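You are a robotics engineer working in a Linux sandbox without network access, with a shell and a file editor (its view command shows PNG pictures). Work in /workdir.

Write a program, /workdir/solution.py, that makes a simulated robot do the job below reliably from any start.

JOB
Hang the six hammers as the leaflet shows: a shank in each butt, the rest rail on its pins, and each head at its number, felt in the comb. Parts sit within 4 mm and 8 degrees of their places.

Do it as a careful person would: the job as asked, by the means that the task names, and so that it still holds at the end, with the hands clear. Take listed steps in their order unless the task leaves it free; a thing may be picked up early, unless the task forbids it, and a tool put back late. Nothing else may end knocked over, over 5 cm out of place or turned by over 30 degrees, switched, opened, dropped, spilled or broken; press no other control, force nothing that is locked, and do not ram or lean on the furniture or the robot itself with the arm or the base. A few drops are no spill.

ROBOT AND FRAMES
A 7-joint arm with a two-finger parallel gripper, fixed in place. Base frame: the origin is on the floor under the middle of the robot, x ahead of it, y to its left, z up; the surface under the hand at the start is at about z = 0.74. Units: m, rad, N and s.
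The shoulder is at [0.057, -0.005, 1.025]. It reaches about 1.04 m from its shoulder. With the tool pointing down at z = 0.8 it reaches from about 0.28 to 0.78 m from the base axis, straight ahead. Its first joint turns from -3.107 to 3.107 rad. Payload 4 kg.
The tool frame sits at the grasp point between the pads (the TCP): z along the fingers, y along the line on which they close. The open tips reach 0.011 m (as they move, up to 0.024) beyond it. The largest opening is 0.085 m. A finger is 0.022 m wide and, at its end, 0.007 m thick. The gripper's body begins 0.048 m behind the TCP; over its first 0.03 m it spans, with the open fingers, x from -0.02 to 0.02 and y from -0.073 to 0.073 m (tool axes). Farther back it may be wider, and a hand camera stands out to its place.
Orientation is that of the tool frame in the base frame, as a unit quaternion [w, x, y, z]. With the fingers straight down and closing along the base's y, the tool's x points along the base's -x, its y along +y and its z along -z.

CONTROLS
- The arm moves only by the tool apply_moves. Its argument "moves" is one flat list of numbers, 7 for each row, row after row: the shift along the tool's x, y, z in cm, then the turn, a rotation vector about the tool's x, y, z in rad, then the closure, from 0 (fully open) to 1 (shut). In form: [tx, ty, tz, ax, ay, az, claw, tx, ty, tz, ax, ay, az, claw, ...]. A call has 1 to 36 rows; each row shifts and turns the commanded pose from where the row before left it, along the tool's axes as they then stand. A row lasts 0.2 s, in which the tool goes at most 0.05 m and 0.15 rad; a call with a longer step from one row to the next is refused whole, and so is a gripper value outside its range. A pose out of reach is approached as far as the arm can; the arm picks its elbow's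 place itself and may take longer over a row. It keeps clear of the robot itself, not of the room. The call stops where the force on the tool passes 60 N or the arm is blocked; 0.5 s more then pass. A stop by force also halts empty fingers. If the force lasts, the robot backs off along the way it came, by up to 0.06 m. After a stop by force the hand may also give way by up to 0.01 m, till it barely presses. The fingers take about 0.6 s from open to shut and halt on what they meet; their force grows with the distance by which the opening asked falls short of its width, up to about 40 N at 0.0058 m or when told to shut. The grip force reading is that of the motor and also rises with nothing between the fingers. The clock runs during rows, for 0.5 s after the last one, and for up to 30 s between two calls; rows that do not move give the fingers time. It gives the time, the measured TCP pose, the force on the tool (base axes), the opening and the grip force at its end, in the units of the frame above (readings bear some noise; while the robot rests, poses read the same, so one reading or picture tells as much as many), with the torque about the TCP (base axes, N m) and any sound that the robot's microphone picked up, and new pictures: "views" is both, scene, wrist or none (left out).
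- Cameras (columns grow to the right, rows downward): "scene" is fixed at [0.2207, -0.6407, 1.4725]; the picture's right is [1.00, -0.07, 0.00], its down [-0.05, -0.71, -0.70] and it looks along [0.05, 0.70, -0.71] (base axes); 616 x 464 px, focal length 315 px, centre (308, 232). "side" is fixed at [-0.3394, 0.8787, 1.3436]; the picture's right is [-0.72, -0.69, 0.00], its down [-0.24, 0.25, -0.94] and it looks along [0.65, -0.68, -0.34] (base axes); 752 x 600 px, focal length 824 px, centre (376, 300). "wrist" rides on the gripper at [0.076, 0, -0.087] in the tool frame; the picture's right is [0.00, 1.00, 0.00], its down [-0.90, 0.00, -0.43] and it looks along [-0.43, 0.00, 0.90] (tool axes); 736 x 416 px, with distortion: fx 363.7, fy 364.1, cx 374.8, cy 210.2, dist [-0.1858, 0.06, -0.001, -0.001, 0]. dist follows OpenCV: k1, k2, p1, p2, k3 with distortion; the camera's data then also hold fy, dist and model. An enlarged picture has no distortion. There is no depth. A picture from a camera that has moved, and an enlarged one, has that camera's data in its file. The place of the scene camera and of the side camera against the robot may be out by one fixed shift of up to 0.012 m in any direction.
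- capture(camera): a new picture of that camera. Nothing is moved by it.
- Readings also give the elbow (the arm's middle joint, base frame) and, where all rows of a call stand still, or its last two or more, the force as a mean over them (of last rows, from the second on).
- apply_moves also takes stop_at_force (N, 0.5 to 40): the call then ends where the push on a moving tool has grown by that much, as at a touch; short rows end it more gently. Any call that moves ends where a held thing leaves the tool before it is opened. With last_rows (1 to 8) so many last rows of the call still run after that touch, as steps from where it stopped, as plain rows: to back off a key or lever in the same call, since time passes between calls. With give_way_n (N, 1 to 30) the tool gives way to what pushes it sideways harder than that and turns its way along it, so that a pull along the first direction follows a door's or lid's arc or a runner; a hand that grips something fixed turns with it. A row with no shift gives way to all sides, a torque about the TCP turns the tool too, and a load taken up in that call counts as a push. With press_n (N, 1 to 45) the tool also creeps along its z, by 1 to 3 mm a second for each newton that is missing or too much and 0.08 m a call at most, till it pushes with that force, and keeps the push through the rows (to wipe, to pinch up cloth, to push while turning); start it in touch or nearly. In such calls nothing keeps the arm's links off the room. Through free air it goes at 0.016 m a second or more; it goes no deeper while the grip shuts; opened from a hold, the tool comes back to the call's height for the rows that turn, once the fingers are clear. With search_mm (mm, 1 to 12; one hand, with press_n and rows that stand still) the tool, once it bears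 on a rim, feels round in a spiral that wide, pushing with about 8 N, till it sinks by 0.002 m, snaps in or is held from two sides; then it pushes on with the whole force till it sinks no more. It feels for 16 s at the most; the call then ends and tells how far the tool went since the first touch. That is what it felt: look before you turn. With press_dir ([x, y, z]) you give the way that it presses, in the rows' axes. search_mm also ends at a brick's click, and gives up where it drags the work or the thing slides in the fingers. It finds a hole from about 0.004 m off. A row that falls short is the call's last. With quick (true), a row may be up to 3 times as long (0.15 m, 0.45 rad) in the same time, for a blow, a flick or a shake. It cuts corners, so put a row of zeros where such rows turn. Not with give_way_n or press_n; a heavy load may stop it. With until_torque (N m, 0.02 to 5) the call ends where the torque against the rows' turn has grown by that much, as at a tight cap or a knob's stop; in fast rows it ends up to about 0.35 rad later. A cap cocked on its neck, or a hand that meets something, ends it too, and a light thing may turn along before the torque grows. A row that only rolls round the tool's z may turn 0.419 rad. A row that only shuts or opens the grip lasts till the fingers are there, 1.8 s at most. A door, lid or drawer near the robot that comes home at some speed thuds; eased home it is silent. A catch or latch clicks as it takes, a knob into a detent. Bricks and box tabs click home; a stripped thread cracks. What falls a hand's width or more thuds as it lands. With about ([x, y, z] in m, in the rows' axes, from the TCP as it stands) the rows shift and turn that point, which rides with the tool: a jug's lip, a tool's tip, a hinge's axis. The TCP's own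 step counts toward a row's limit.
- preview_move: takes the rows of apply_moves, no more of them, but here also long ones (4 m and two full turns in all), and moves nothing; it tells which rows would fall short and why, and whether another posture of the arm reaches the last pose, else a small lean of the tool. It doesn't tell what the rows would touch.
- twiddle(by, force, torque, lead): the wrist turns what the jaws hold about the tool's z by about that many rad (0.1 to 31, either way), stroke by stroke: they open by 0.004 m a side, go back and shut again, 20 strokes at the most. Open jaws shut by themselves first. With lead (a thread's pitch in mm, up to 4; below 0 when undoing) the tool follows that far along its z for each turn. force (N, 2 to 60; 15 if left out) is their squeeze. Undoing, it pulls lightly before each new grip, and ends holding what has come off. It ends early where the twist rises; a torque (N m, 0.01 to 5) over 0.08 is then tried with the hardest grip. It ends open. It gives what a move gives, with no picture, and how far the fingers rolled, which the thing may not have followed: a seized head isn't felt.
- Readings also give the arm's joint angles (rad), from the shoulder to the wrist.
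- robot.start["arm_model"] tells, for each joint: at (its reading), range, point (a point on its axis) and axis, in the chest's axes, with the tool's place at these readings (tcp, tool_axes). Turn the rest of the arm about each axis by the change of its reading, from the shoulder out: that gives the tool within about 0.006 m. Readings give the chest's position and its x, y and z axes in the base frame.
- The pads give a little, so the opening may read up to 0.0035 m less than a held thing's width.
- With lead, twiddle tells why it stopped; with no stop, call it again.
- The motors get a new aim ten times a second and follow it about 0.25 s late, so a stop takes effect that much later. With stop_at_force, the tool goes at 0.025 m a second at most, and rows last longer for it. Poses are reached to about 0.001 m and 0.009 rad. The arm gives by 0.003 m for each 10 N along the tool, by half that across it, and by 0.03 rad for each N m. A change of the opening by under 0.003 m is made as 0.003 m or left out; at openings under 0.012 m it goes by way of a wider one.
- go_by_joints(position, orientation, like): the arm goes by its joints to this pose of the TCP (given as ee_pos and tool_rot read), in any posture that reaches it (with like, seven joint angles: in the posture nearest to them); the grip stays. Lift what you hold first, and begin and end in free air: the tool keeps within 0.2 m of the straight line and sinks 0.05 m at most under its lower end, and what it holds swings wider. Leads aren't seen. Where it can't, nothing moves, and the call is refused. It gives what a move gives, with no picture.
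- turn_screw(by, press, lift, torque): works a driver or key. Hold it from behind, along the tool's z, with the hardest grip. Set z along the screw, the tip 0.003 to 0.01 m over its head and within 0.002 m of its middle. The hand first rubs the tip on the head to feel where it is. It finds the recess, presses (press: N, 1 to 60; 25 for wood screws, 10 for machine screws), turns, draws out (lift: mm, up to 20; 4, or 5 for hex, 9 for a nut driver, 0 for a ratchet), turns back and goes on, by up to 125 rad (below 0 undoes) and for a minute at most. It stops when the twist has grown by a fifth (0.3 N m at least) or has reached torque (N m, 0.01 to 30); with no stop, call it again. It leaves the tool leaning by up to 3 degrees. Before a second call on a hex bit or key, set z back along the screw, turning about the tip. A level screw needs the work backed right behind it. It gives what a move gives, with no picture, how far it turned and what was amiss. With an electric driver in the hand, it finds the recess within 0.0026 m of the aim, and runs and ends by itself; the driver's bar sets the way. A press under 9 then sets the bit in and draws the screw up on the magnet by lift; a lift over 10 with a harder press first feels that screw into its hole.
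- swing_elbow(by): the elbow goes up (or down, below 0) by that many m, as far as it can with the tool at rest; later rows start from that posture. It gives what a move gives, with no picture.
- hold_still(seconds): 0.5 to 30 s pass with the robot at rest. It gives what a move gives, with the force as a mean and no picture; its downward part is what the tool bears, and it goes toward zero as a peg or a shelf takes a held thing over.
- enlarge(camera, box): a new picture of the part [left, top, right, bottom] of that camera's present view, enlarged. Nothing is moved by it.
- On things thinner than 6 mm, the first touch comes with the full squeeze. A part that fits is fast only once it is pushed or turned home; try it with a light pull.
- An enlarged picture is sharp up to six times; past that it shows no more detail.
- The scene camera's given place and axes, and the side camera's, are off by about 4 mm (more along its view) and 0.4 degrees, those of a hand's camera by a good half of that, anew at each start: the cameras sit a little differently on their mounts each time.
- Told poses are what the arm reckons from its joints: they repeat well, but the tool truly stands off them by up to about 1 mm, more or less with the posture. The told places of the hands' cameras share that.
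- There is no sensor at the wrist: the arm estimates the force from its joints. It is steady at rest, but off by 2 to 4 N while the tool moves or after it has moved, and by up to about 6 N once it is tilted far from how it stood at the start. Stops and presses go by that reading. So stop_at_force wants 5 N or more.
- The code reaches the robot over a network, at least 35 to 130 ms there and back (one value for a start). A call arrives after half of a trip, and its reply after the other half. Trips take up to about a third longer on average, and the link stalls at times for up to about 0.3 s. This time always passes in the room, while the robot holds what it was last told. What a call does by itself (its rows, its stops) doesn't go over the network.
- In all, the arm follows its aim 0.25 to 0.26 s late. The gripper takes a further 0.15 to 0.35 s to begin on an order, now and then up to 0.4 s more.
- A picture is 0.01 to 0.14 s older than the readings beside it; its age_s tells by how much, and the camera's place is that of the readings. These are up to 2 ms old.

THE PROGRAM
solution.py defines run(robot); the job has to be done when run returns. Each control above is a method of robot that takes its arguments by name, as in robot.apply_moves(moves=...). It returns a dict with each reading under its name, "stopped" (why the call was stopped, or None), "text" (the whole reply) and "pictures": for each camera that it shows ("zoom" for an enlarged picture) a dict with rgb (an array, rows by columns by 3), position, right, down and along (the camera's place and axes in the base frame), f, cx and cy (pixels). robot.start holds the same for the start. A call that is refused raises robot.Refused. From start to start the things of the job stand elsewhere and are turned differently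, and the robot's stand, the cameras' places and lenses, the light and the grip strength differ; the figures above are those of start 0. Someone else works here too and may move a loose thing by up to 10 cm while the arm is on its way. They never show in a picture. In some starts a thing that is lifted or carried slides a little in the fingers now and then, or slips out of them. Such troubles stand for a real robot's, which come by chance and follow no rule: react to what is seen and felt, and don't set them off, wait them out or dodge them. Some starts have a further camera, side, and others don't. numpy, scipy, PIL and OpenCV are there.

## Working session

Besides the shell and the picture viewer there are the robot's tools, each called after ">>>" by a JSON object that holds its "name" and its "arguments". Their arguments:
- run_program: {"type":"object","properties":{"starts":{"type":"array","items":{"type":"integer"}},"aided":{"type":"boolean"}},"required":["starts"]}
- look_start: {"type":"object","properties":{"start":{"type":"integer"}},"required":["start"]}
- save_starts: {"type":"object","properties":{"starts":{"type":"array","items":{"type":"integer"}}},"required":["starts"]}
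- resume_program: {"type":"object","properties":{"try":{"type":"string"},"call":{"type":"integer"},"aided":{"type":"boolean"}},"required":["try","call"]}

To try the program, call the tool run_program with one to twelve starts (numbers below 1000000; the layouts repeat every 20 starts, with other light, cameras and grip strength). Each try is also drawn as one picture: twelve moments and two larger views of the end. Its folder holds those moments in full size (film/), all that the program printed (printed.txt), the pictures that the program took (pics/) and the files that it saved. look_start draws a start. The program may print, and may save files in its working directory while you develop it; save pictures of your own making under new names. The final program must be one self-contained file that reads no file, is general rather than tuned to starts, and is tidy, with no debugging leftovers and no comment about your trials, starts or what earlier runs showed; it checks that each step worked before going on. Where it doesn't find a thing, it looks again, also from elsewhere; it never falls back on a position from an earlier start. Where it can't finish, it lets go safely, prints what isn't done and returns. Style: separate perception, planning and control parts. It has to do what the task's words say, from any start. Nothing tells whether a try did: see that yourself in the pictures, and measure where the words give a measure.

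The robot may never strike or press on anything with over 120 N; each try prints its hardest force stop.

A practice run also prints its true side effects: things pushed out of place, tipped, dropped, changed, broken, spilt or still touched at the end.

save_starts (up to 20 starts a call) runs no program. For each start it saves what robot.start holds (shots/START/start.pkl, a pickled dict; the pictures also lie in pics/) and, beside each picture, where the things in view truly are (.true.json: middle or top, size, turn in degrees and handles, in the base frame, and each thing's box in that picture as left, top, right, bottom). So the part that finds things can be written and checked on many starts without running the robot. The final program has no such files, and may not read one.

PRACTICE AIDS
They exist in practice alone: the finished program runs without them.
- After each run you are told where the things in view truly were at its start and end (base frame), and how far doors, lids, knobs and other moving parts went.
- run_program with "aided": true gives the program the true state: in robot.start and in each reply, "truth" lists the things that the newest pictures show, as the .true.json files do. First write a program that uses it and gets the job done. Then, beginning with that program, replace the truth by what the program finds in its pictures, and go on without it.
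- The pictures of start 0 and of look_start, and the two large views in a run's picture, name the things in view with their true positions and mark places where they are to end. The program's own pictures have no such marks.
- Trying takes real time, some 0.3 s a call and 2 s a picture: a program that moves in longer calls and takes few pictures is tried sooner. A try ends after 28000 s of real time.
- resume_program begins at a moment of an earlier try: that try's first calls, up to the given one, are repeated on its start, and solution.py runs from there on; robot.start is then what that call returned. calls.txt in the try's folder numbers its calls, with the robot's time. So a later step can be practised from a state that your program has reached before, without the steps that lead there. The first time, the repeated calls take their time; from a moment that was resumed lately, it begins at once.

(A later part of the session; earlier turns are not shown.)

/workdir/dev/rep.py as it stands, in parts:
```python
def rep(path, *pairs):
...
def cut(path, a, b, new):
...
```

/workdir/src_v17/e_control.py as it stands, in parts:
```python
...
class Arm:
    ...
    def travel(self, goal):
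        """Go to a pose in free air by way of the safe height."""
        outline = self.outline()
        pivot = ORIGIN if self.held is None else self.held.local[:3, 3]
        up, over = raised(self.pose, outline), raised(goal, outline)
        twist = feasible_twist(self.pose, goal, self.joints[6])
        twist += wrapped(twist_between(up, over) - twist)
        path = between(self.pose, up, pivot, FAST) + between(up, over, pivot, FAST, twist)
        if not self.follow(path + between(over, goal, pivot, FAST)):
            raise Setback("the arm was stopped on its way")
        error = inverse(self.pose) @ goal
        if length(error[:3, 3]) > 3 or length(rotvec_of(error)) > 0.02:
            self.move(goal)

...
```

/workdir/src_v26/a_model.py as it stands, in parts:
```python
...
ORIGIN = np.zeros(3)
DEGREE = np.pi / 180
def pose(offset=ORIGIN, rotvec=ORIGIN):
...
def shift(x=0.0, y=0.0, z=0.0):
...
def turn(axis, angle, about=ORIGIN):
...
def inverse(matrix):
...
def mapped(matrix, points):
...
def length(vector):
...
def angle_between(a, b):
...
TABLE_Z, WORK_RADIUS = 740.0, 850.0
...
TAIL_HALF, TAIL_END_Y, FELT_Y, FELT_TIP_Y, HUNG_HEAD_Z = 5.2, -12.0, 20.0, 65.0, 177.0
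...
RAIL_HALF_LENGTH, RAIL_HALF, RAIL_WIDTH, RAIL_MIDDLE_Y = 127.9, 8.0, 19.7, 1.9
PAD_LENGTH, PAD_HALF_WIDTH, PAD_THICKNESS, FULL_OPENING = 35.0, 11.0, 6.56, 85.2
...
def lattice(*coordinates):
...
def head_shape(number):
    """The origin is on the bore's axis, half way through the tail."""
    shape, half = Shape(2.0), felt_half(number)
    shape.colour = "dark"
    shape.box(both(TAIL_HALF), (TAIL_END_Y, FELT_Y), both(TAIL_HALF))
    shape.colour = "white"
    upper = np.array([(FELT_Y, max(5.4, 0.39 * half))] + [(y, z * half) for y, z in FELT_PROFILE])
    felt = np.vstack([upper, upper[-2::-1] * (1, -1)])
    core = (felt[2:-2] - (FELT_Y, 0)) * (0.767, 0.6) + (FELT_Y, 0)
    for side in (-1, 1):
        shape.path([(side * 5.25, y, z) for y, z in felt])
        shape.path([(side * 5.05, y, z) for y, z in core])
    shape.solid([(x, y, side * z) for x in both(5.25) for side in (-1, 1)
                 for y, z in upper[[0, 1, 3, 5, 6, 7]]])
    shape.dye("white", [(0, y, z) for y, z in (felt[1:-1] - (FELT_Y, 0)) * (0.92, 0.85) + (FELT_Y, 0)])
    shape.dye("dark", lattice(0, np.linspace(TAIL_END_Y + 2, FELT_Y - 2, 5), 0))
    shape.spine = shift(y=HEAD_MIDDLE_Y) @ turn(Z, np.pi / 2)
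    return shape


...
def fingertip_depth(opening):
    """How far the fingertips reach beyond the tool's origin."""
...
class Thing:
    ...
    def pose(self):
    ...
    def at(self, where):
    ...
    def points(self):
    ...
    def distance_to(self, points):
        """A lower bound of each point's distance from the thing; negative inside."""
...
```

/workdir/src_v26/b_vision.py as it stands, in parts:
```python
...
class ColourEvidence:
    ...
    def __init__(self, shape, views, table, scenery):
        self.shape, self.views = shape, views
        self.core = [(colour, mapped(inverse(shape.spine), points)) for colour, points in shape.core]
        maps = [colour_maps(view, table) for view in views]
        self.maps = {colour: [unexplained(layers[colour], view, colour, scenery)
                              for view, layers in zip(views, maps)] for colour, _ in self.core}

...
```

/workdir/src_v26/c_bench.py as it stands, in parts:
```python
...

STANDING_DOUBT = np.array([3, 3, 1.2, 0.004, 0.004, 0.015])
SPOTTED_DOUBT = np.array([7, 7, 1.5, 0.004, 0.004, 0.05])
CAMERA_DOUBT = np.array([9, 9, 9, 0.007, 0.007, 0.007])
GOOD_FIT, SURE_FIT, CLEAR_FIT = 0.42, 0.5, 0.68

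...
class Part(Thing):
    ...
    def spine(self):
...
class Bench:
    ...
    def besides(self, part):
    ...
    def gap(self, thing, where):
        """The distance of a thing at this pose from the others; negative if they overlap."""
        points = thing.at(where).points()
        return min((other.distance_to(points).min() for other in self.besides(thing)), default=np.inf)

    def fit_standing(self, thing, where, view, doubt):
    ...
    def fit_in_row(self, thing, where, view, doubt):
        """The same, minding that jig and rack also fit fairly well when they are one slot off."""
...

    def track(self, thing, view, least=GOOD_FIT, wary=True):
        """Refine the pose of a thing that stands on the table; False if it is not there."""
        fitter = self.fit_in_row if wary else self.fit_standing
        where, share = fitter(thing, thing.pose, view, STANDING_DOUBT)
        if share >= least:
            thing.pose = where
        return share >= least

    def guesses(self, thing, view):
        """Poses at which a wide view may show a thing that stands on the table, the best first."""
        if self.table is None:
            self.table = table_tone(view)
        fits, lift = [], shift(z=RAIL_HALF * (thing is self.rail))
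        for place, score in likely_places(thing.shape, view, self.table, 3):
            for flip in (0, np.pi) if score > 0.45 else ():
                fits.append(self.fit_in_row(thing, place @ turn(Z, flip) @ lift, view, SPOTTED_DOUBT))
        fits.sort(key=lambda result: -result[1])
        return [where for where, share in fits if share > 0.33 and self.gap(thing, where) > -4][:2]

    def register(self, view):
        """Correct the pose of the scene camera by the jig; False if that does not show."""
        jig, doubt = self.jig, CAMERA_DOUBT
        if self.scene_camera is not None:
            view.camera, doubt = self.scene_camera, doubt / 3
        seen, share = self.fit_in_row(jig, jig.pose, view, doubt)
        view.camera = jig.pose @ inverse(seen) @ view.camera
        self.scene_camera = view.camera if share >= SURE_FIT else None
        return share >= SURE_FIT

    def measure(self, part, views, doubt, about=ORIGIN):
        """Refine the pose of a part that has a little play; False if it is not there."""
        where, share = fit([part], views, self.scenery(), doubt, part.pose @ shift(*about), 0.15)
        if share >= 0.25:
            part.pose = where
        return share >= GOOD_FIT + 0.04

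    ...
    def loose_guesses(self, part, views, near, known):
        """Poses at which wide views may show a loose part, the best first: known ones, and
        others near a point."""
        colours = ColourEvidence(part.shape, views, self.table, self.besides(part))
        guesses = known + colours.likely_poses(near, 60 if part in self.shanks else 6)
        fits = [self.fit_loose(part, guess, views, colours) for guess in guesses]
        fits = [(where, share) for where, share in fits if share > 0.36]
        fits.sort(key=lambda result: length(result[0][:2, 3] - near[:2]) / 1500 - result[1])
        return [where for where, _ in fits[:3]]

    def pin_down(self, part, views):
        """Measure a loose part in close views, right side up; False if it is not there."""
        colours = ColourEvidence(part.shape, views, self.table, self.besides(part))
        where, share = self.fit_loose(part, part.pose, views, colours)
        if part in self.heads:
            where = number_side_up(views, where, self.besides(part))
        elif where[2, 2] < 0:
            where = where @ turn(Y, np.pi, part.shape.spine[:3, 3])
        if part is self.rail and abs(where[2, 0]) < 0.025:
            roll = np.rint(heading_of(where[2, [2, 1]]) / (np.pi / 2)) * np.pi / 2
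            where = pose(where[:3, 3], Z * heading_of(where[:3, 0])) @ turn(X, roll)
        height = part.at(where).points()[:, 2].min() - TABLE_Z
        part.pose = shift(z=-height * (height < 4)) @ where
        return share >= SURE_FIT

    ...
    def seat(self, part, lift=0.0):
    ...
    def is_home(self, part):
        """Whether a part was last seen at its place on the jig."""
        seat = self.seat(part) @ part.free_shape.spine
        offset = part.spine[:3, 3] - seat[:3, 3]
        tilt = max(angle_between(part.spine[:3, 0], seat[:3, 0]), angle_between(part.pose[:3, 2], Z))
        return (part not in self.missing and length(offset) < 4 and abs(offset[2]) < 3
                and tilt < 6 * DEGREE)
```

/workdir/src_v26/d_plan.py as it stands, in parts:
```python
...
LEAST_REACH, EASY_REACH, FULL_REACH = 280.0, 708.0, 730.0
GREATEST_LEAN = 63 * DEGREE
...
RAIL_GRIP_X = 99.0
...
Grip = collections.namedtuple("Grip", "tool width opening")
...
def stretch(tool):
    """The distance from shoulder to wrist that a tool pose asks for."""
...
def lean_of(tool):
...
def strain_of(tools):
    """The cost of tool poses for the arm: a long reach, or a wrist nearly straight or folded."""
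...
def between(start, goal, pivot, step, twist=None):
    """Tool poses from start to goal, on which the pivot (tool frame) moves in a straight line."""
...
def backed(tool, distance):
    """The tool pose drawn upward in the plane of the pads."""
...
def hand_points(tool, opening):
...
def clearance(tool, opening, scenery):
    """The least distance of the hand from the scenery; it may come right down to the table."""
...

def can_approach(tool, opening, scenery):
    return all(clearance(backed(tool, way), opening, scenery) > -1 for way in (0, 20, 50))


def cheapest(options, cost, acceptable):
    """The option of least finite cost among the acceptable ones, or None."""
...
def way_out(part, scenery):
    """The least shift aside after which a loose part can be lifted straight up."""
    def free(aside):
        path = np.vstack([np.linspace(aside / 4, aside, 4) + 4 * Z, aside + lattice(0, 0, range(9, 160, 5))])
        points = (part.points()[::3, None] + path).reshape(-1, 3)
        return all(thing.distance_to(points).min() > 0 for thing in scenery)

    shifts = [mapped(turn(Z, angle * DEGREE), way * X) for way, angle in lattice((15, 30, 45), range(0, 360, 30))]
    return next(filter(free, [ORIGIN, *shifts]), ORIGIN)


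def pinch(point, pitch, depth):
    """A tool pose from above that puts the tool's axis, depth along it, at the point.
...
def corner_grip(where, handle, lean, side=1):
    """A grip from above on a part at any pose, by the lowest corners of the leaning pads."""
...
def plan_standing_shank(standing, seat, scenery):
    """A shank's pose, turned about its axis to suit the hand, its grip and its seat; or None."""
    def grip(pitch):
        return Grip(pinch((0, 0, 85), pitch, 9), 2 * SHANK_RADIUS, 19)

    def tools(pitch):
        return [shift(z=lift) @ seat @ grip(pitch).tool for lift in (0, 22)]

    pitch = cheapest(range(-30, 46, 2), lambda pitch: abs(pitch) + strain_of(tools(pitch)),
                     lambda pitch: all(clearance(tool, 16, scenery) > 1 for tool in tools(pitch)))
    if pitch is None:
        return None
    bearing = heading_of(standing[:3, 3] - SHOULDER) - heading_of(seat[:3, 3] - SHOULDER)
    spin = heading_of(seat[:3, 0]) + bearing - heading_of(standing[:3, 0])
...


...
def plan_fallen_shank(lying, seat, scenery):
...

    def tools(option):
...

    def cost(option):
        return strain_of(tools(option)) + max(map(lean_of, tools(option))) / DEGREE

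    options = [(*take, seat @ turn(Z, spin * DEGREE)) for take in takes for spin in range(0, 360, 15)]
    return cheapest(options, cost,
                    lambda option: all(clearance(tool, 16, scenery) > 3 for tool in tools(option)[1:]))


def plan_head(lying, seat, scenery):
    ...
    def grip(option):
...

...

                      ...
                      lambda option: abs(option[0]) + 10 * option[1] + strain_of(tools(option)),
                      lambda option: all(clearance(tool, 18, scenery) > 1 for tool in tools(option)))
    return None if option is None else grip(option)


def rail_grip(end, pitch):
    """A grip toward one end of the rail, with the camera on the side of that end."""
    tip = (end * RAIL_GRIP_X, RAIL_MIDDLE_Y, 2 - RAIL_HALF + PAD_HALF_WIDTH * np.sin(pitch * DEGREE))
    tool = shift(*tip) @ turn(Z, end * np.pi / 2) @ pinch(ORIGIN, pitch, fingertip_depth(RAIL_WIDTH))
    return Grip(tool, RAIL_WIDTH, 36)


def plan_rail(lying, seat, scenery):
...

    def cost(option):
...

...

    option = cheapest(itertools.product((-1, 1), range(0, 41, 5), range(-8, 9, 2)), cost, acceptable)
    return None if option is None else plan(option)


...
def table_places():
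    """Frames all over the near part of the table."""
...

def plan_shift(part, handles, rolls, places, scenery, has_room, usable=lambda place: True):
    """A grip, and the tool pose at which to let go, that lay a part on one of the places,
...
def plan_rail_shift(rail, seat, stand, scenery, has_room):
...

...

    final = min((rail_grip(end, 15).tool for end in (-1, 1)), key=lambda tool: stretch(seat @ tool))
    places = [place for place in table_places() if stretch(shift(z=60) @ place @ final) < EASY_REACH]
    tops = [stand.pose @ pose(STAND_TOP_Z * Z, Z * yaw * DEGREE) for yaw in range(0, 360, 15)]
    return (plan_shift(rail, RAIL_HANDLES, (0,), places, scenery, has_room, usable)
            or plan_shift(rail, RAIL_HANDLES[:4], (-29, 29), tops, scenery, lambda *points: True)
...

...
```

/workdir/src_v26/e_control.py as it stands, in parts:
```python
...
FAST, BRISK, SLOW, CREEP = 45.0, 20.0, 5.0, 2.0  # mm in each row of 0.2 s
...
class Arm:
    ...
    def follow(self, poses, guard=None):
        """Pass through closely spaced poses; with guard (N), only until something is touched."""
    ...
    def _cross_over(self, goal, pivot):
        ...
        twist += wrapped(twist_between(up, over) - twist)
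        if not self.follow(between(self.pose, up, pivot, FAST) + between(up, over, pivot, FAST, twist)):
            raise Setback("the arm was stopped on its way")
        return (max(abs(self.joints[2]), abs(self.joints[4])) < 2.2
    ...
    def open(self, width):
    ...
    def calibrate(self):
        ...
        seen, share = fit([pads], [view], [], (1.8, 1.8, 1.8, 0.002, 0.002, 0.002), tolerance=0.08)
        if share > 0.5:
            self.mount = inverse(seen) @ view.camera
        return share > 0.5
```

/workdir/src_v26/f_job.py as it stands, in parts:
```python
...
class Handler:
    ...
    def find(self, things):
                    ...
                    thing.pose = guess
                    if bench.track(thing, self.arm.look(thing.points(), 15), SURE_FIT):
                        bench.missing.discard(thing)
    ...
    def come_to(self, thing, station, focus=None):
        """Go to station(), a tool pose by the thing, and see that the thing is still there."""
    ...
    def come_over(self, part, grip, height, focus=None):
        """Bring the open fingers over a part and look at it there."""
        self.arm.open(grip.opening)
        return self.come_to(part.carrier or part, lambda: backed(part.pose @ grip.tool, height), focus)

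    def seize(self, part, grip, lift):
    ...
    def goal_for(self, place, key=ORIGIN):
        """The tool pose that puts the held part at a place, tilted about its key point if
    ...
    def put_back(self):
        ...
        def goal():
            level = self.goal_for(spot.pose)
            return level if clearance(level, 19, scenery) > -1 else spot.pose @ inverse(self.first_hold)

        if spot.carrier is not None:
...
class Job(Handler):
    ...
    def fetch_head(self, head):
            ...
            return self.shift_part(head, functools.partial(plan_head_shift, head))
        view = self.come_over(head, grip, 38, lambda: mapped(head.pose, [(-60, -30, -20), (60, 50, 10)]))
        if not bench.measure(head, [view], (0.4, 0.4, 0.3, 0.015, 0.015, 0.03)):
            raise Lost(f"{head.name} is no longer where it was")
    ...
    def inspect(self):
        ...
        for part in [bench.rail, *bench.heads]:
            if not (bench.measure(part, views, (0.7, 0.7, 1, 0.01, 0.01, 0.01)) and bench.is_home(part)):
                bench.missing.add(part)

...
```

```bash
cd /workdir; cat > /tmp/p.py <<'E'
exec(open('/workdir/dev/rep.py').read())
rep('a_model.py',
"""    core = (felt[2:-2] - (FELT_Y, 0)) * (0.767, 0.6) + (FELT_Y, 0)
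""","""    core = (felt[2:-2] - (FELT_Y, 0)) * (0.767, 0.6) + (FELT_Y, 0)
    cover = (felt[1:-1] - (FELT_Y, 0)) * (0.92, 0.85) + (FELT_Y, 0)
""",
"for y, z in (felt[1:-1] - (FELT_Y, 0)) * (0.92, 0.85) + (FELT_Y, 0)])","for y, z in cover])")
rep('b_vision.py',
"""        self.shape, self.views = shape, views
        self.core = [(colour, mapped(inverse(shape.spine), points)) for colour, points in shape.core]
""","""        self.shape, self.views, to_spine = shape, views, inverse(shape.spine)
        self.core = [(colour, mapped(to_spine, points)) for colour, points in shape.core]
""")
rep('c_bench.py',
"GOOD_FIT, SURE_FIT, CLEAR_FIT = 0.42, 0.5, 0.68",
"""
# Shares of a model's visible edges that a picture bears out.
FAINT_FIT, FAIR_FIT, GOOD_FIT, SURE_FIT, CLEAR_FIT = 0.36, 0.42, 0.5, 0.55, 0.68""",
"def track(self, thing, view, least=GOOD_FIT, wary=True)","def track(self, thing, view, least=FAIR_FIT, wary=True)",
"""        self.scene_camera = view.camera if share >= SURE_FIT else None
        return share >= SURE_FIT
""","""        self.scene_camera = view.camera if share >= GOOD_FIT else None
        return share >= GOOD_FIT
""",
"return share >= GOOD_FIT + 0.04","return share >= (FAINT_FIT if part in self.shanks else SURE_FIT)",
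"if share > 0.36]","if share > FAINT_FIT]",
"""(height < 4)) @ where
        return share >= SURE_FIT""","""(height < 4)) @ where
        return share >= GOOD_FIT""",
"""        return min((other.distance_to(points).min() for other in self.besides(thing)), default=np.inf)
""","""        gaps = [other.distance_to(points).min() for other in self.besides(thing)]
        return min(gaps, default=np.inf)
""",
"""                fits.append(self.fit_in_row(thing, place @ turn(Z, flip) @ lift, view, SPOTTED_DOUBT))
""","""                guess = place @ turn(Z, flip) @ lift
                fits.append(self.fit_in_row(thing, guess, view, SPOTTED_DOUBT))
""",
"""        tilt = max(angle_between(part.spine[:3, 0], seat[:3, 0]), angle_between(part.pose[:3, 2], Z))
""","""        tilt = max(angle_between(part.spine[:3, 0], seat[:3, 0]),
                   angle_between(part.pose[:3, 2], Z))
""",
"STANDING_DOUBT = np.array([3","# How far a pose may be out: three shifts and three turns.\nSTANDING_DOUBT = np.array([3")
rep('d_plan.py',
"""        path = np.vstack([np.linspace(aside / 4, aside, 4) + 4 * Z, aside + lattice(0, 0, range(9, 160, 5))])
""","""        path = np.vstack([np.linspace(aside / 4, aside, 4) + 4 * Z,
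                          aside + lattice(0, 0, range(9, 160, 5))])
""",
"""    shifts = [mapped(turn(Z, angle * DEGREE), way * X) for way, angle in lattice((15, 30, 45), range(0, 360, 30))]
""","""    shifts = [mapped(turn(Z, angle * DEGREE), way * X)
              for way, angle in lattice((15, 30, 45), range(0, 360, 30))]
""",
"""def can_approach(tool, opening, scenery):
    return all(clearance(backed(tool, way), opening, scenery) > -1 for way in (0, 20, 50))
""","""def all_clear(tools, opening, scenery, margin):
    return all(clearance(tool, opening, scenery) > margin for tool in tools)


def can_approach(tool, opening, scenery):
    return all_clear([backed(tool, way) for way in (0, 20, 50)], opening, scenery, -1)
""",
"lambda pitch: all(clearance(tool, 16, scenery) > 1 for tool in tools(pitch)))","lambda pitch: all_clear(tools(pitch), 16, scenery, 1))",
"""    options = [(*take, seat @ turn(Z, spin * DEGREE)) for take in takes for spin in range(0, 360, 15)]
    return cheapest(options, cost,
                    lambda option: all(clearance(tool, 16, scenery) > 3 for tool in tools(option)[1:]))
""","""    options = [(*take, seat @ turn(Z, spin * DEGREE))
               for take in takes for spin in range(0, 360, 15)]
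    return cheapest(options, cost, lambda option: all_clear(tools(option)[1:], 16, scenery, 3))
""",
"lambda option: all(clearance(tool, 18, scenery) > 1 for tool in tools(option)))","lambda option: all_clear(tools(option), 18, scenery, 1))",
"""    tip = (end * RAIL_GRIP_X, RAIL_MIDDLE_Y, 2 - RAIL_HALF + PAD_HALF_WIDTH * np.sin(pitch * DEGREE))
    tool = shift(*tip) @ turn(Z, end * np.pi / 2) @ pinch(ORIGIN, pitch, fingertip_depth(RAIL_WIDTH))
    return Grip(tool, RAIL_WIDTH, 36)
""","""    height = 2 - RAIL_HALF + PAD_HALF_WIDTH * np.sin(pitch * DEGREE)
    tips = pose((end * RAIL_GRIP_X, RAIL_MIDDLE_Y, height), Z * end * np.pi / 2)
    return Grip(tips @ pinch(ORIGIN, pitch, fingertip_depth(RAIL_WIDTH)), RAIL_WIDTH, 36)
""",
"""    option = cheapest(itertools.product((-1, 1), range(0, 41, 5), range(-8, 9, 2)), cost, acceptable)
""","""    options = itertools.product((-1, 1), range(0, 41, 5), range(-8, 9, 2))
    option = cheapest(options, cost, acceptable)
""",
"""    places = [place for place in table_places() if stretch(shift(z=60) @ place @ final) < EASY_REACH]
""","""    places = [place for place in table_places()
              if stretch(shift(z=60) @ place @ final) < EASY_REACH]
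""")
cut('d_plan.py',"def plan_shift(","    def cost(option):\n        (price, grip, rest), place",'''def ways_to_lay(part, handles, rolls, headroom, scenery):
    """Grips on a part, each with its price and the part's pose when it is let go, rolled from
    upright, over a surface that leaves the hand this much headroom below it."""
    for handle, lean, side in itertools.product(handles, (-55, -45, -30, -15, 0, 45, 55), (-1, 1)):
        grip = corner_grip(part.pose, handle, lean, side)
        take = part.pose @ grip.tool
        price = strain_of([take, backed(take, 30)])
        price += length(handle.point - part.shape.spine[:3, 3]) / 20
        if not (np.isfinite(price) and can_approach(take, grip.opening, scenery)):
            continue
        for roll in rolls:
            rest = turn(X, roll * DEGREE) @ inverse(part.shape.spine)
            rest = shift(z=-part.at(rest).points()[:, 2].min() - 1) @ rest
            fall = max(0.0, -hand_points(rest @ grip.tool, grip.opening)[:, 2].min() - headroom)
            slant = max(lean_of(take), lean_of(rest @ grip.tool))
            if slant < GREATEST_LEAN and fall < 14:
                yield price + 2 * abs(roll) + 8 * slant + fall, grip, shift(z=fall) @ rest


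def plan_shift(part, handles, rolls, places, scenery, has_room, usable=lambda place: True):
    """A grip, and the tool pose at which to let go, that lay a part on one of the places,
    rolled from upright by as few degrees as can be; or None."""
    headroom = places[0][2, 3] - TABLE_Z - 0.5
    ways = sorted(ways_to_lay(part, handles, rolls, headroom, scenery), key=lambda way: way[0])

''')
rep('e_control.py',
"""        if not self.follow(between(self.pose, up, pivot, FAST) + between(up, over, pivot, FAST, twist)):
""","""        path = between(self.pose, up, pivot, FAST) + between(up, over, pivot, FAST, twist)
        if not self.follow(path):
""",
"""        if share > 0.5:
            self.mount = inverse(seen) @ view.camera
        return share > 0.5""","""        if share > GOOD_FIT:
            self.mount = inverse(seen) @ view.camera
        return share > GOOD_FIT""")
rep('f_job.py',
"15), SURE_FIT)","15), GOOD_FIT)",
"""        return self.come_to(part.carrier or part, lambda: backed(part.pose @ grip.tool, height), focus)
""","""        support = part.carrier or part
        return self.come_to(support, lambda: backed(part.pose @ grip.tool, height), focus)
""",
"""            level = self.goal_for(spot.pose)
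            return level if clearance(level, 19, scenery) > -1 else spot.pose @ inverse(self.first_hold)
""","""            level, as_taken = self.goal_for(spot.pose), spot.pose @ inverse(self.first_hold)
            return level if clearance(level, 19, scenery) > -1 else as_taken
""",
"""        view = self.come_over(head, grip, 38, lambda: mapped(head.pose, [(-60, -30, -20), (60, 50, 10)]))
""","""        surroundings = [(-60, -30, -20), (60, 50, 10)]
        view = self.come_over(head, grip, 38, lambda: mapped(head.pose, surroundings))
""",
"""            if not (bench.measure(part, views, (0.7, 0.7, 1, 0.01, 0.01, 0.01)) and bench.is_home(part)):
""","""            seen = bench.measure(part, views, (0.7, 0.7, 1, 0.01, 0.01, 0.01))
            if not (seen and bench.is_home(part)):
""")
E
python /tmp/p.py;  awk 'length>100{print FILENAME":"FNR": "$0}' src/[a-y]_*.py; grep -n "_FIT" src/*.py | cut -c1-140; python dev/t17.py | tail -3; dev/build.sh final; cp solution.py dev/final_v27.py
```

```text
src/c_bench.py:10:FAINT_FIT, FAIR_FIT, GOOD_FIT, SURE_FIT, CLEAR_FIT = 0.36, 0.42, 0.5, 0.55, 0.68
src/c_bench.py:86:        if thing in (self.jig, self.rack) and 0.25 < share < CLEAR_FIT:
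src/c_bench.py:91:    def track(self, thing, view, least=FAIR_FIT, wary=True):
src/c_bench.py:118:        self.scene_camera = view.camera if share >= GOOD_FIT else None
src/c_bench.py:119:        return share >= GOOD_FIT
src/c_bench.py:126:        return share >= (FAINT_FIT if part in self.shanks else SURE_FIT)
src/c_bench.py:176:        fits = [(where, share) for where, share in fits if share > FAINT_FIT]
src/c_bench.py:193:        return share >= GOOD_FIT
src/e_control.py:168:        if share > GOOD_FIT:
src/e_control.py:170:        return share > GOOD_FIT
src/f_job.py:50:                    if bench.track(thing, self.arm.look(thing.points(), 15), GOOD_FIT):
025_start109 76 (604.8 35.8 745.8 yaw -158.8 tilt 94.2) -> (553.5 -240.0 745.1 yaw -44.4 tilt 90.0) 1.9 s
025_start109 88 (596.0 -159.6 745.6 yaw 174.7 tilt 90.2) -> (553.5 -240.0 744.2 yaw -44.9 tilt 90.0) 0.8 s
025_start110 102 (633.0 61.0 776.5 yaw 111.3 tilt 32.2) -> (593.5 200.0 749.9 yaw -90.0 tilt 0.0) 0.8 s
2053 solution.py
```

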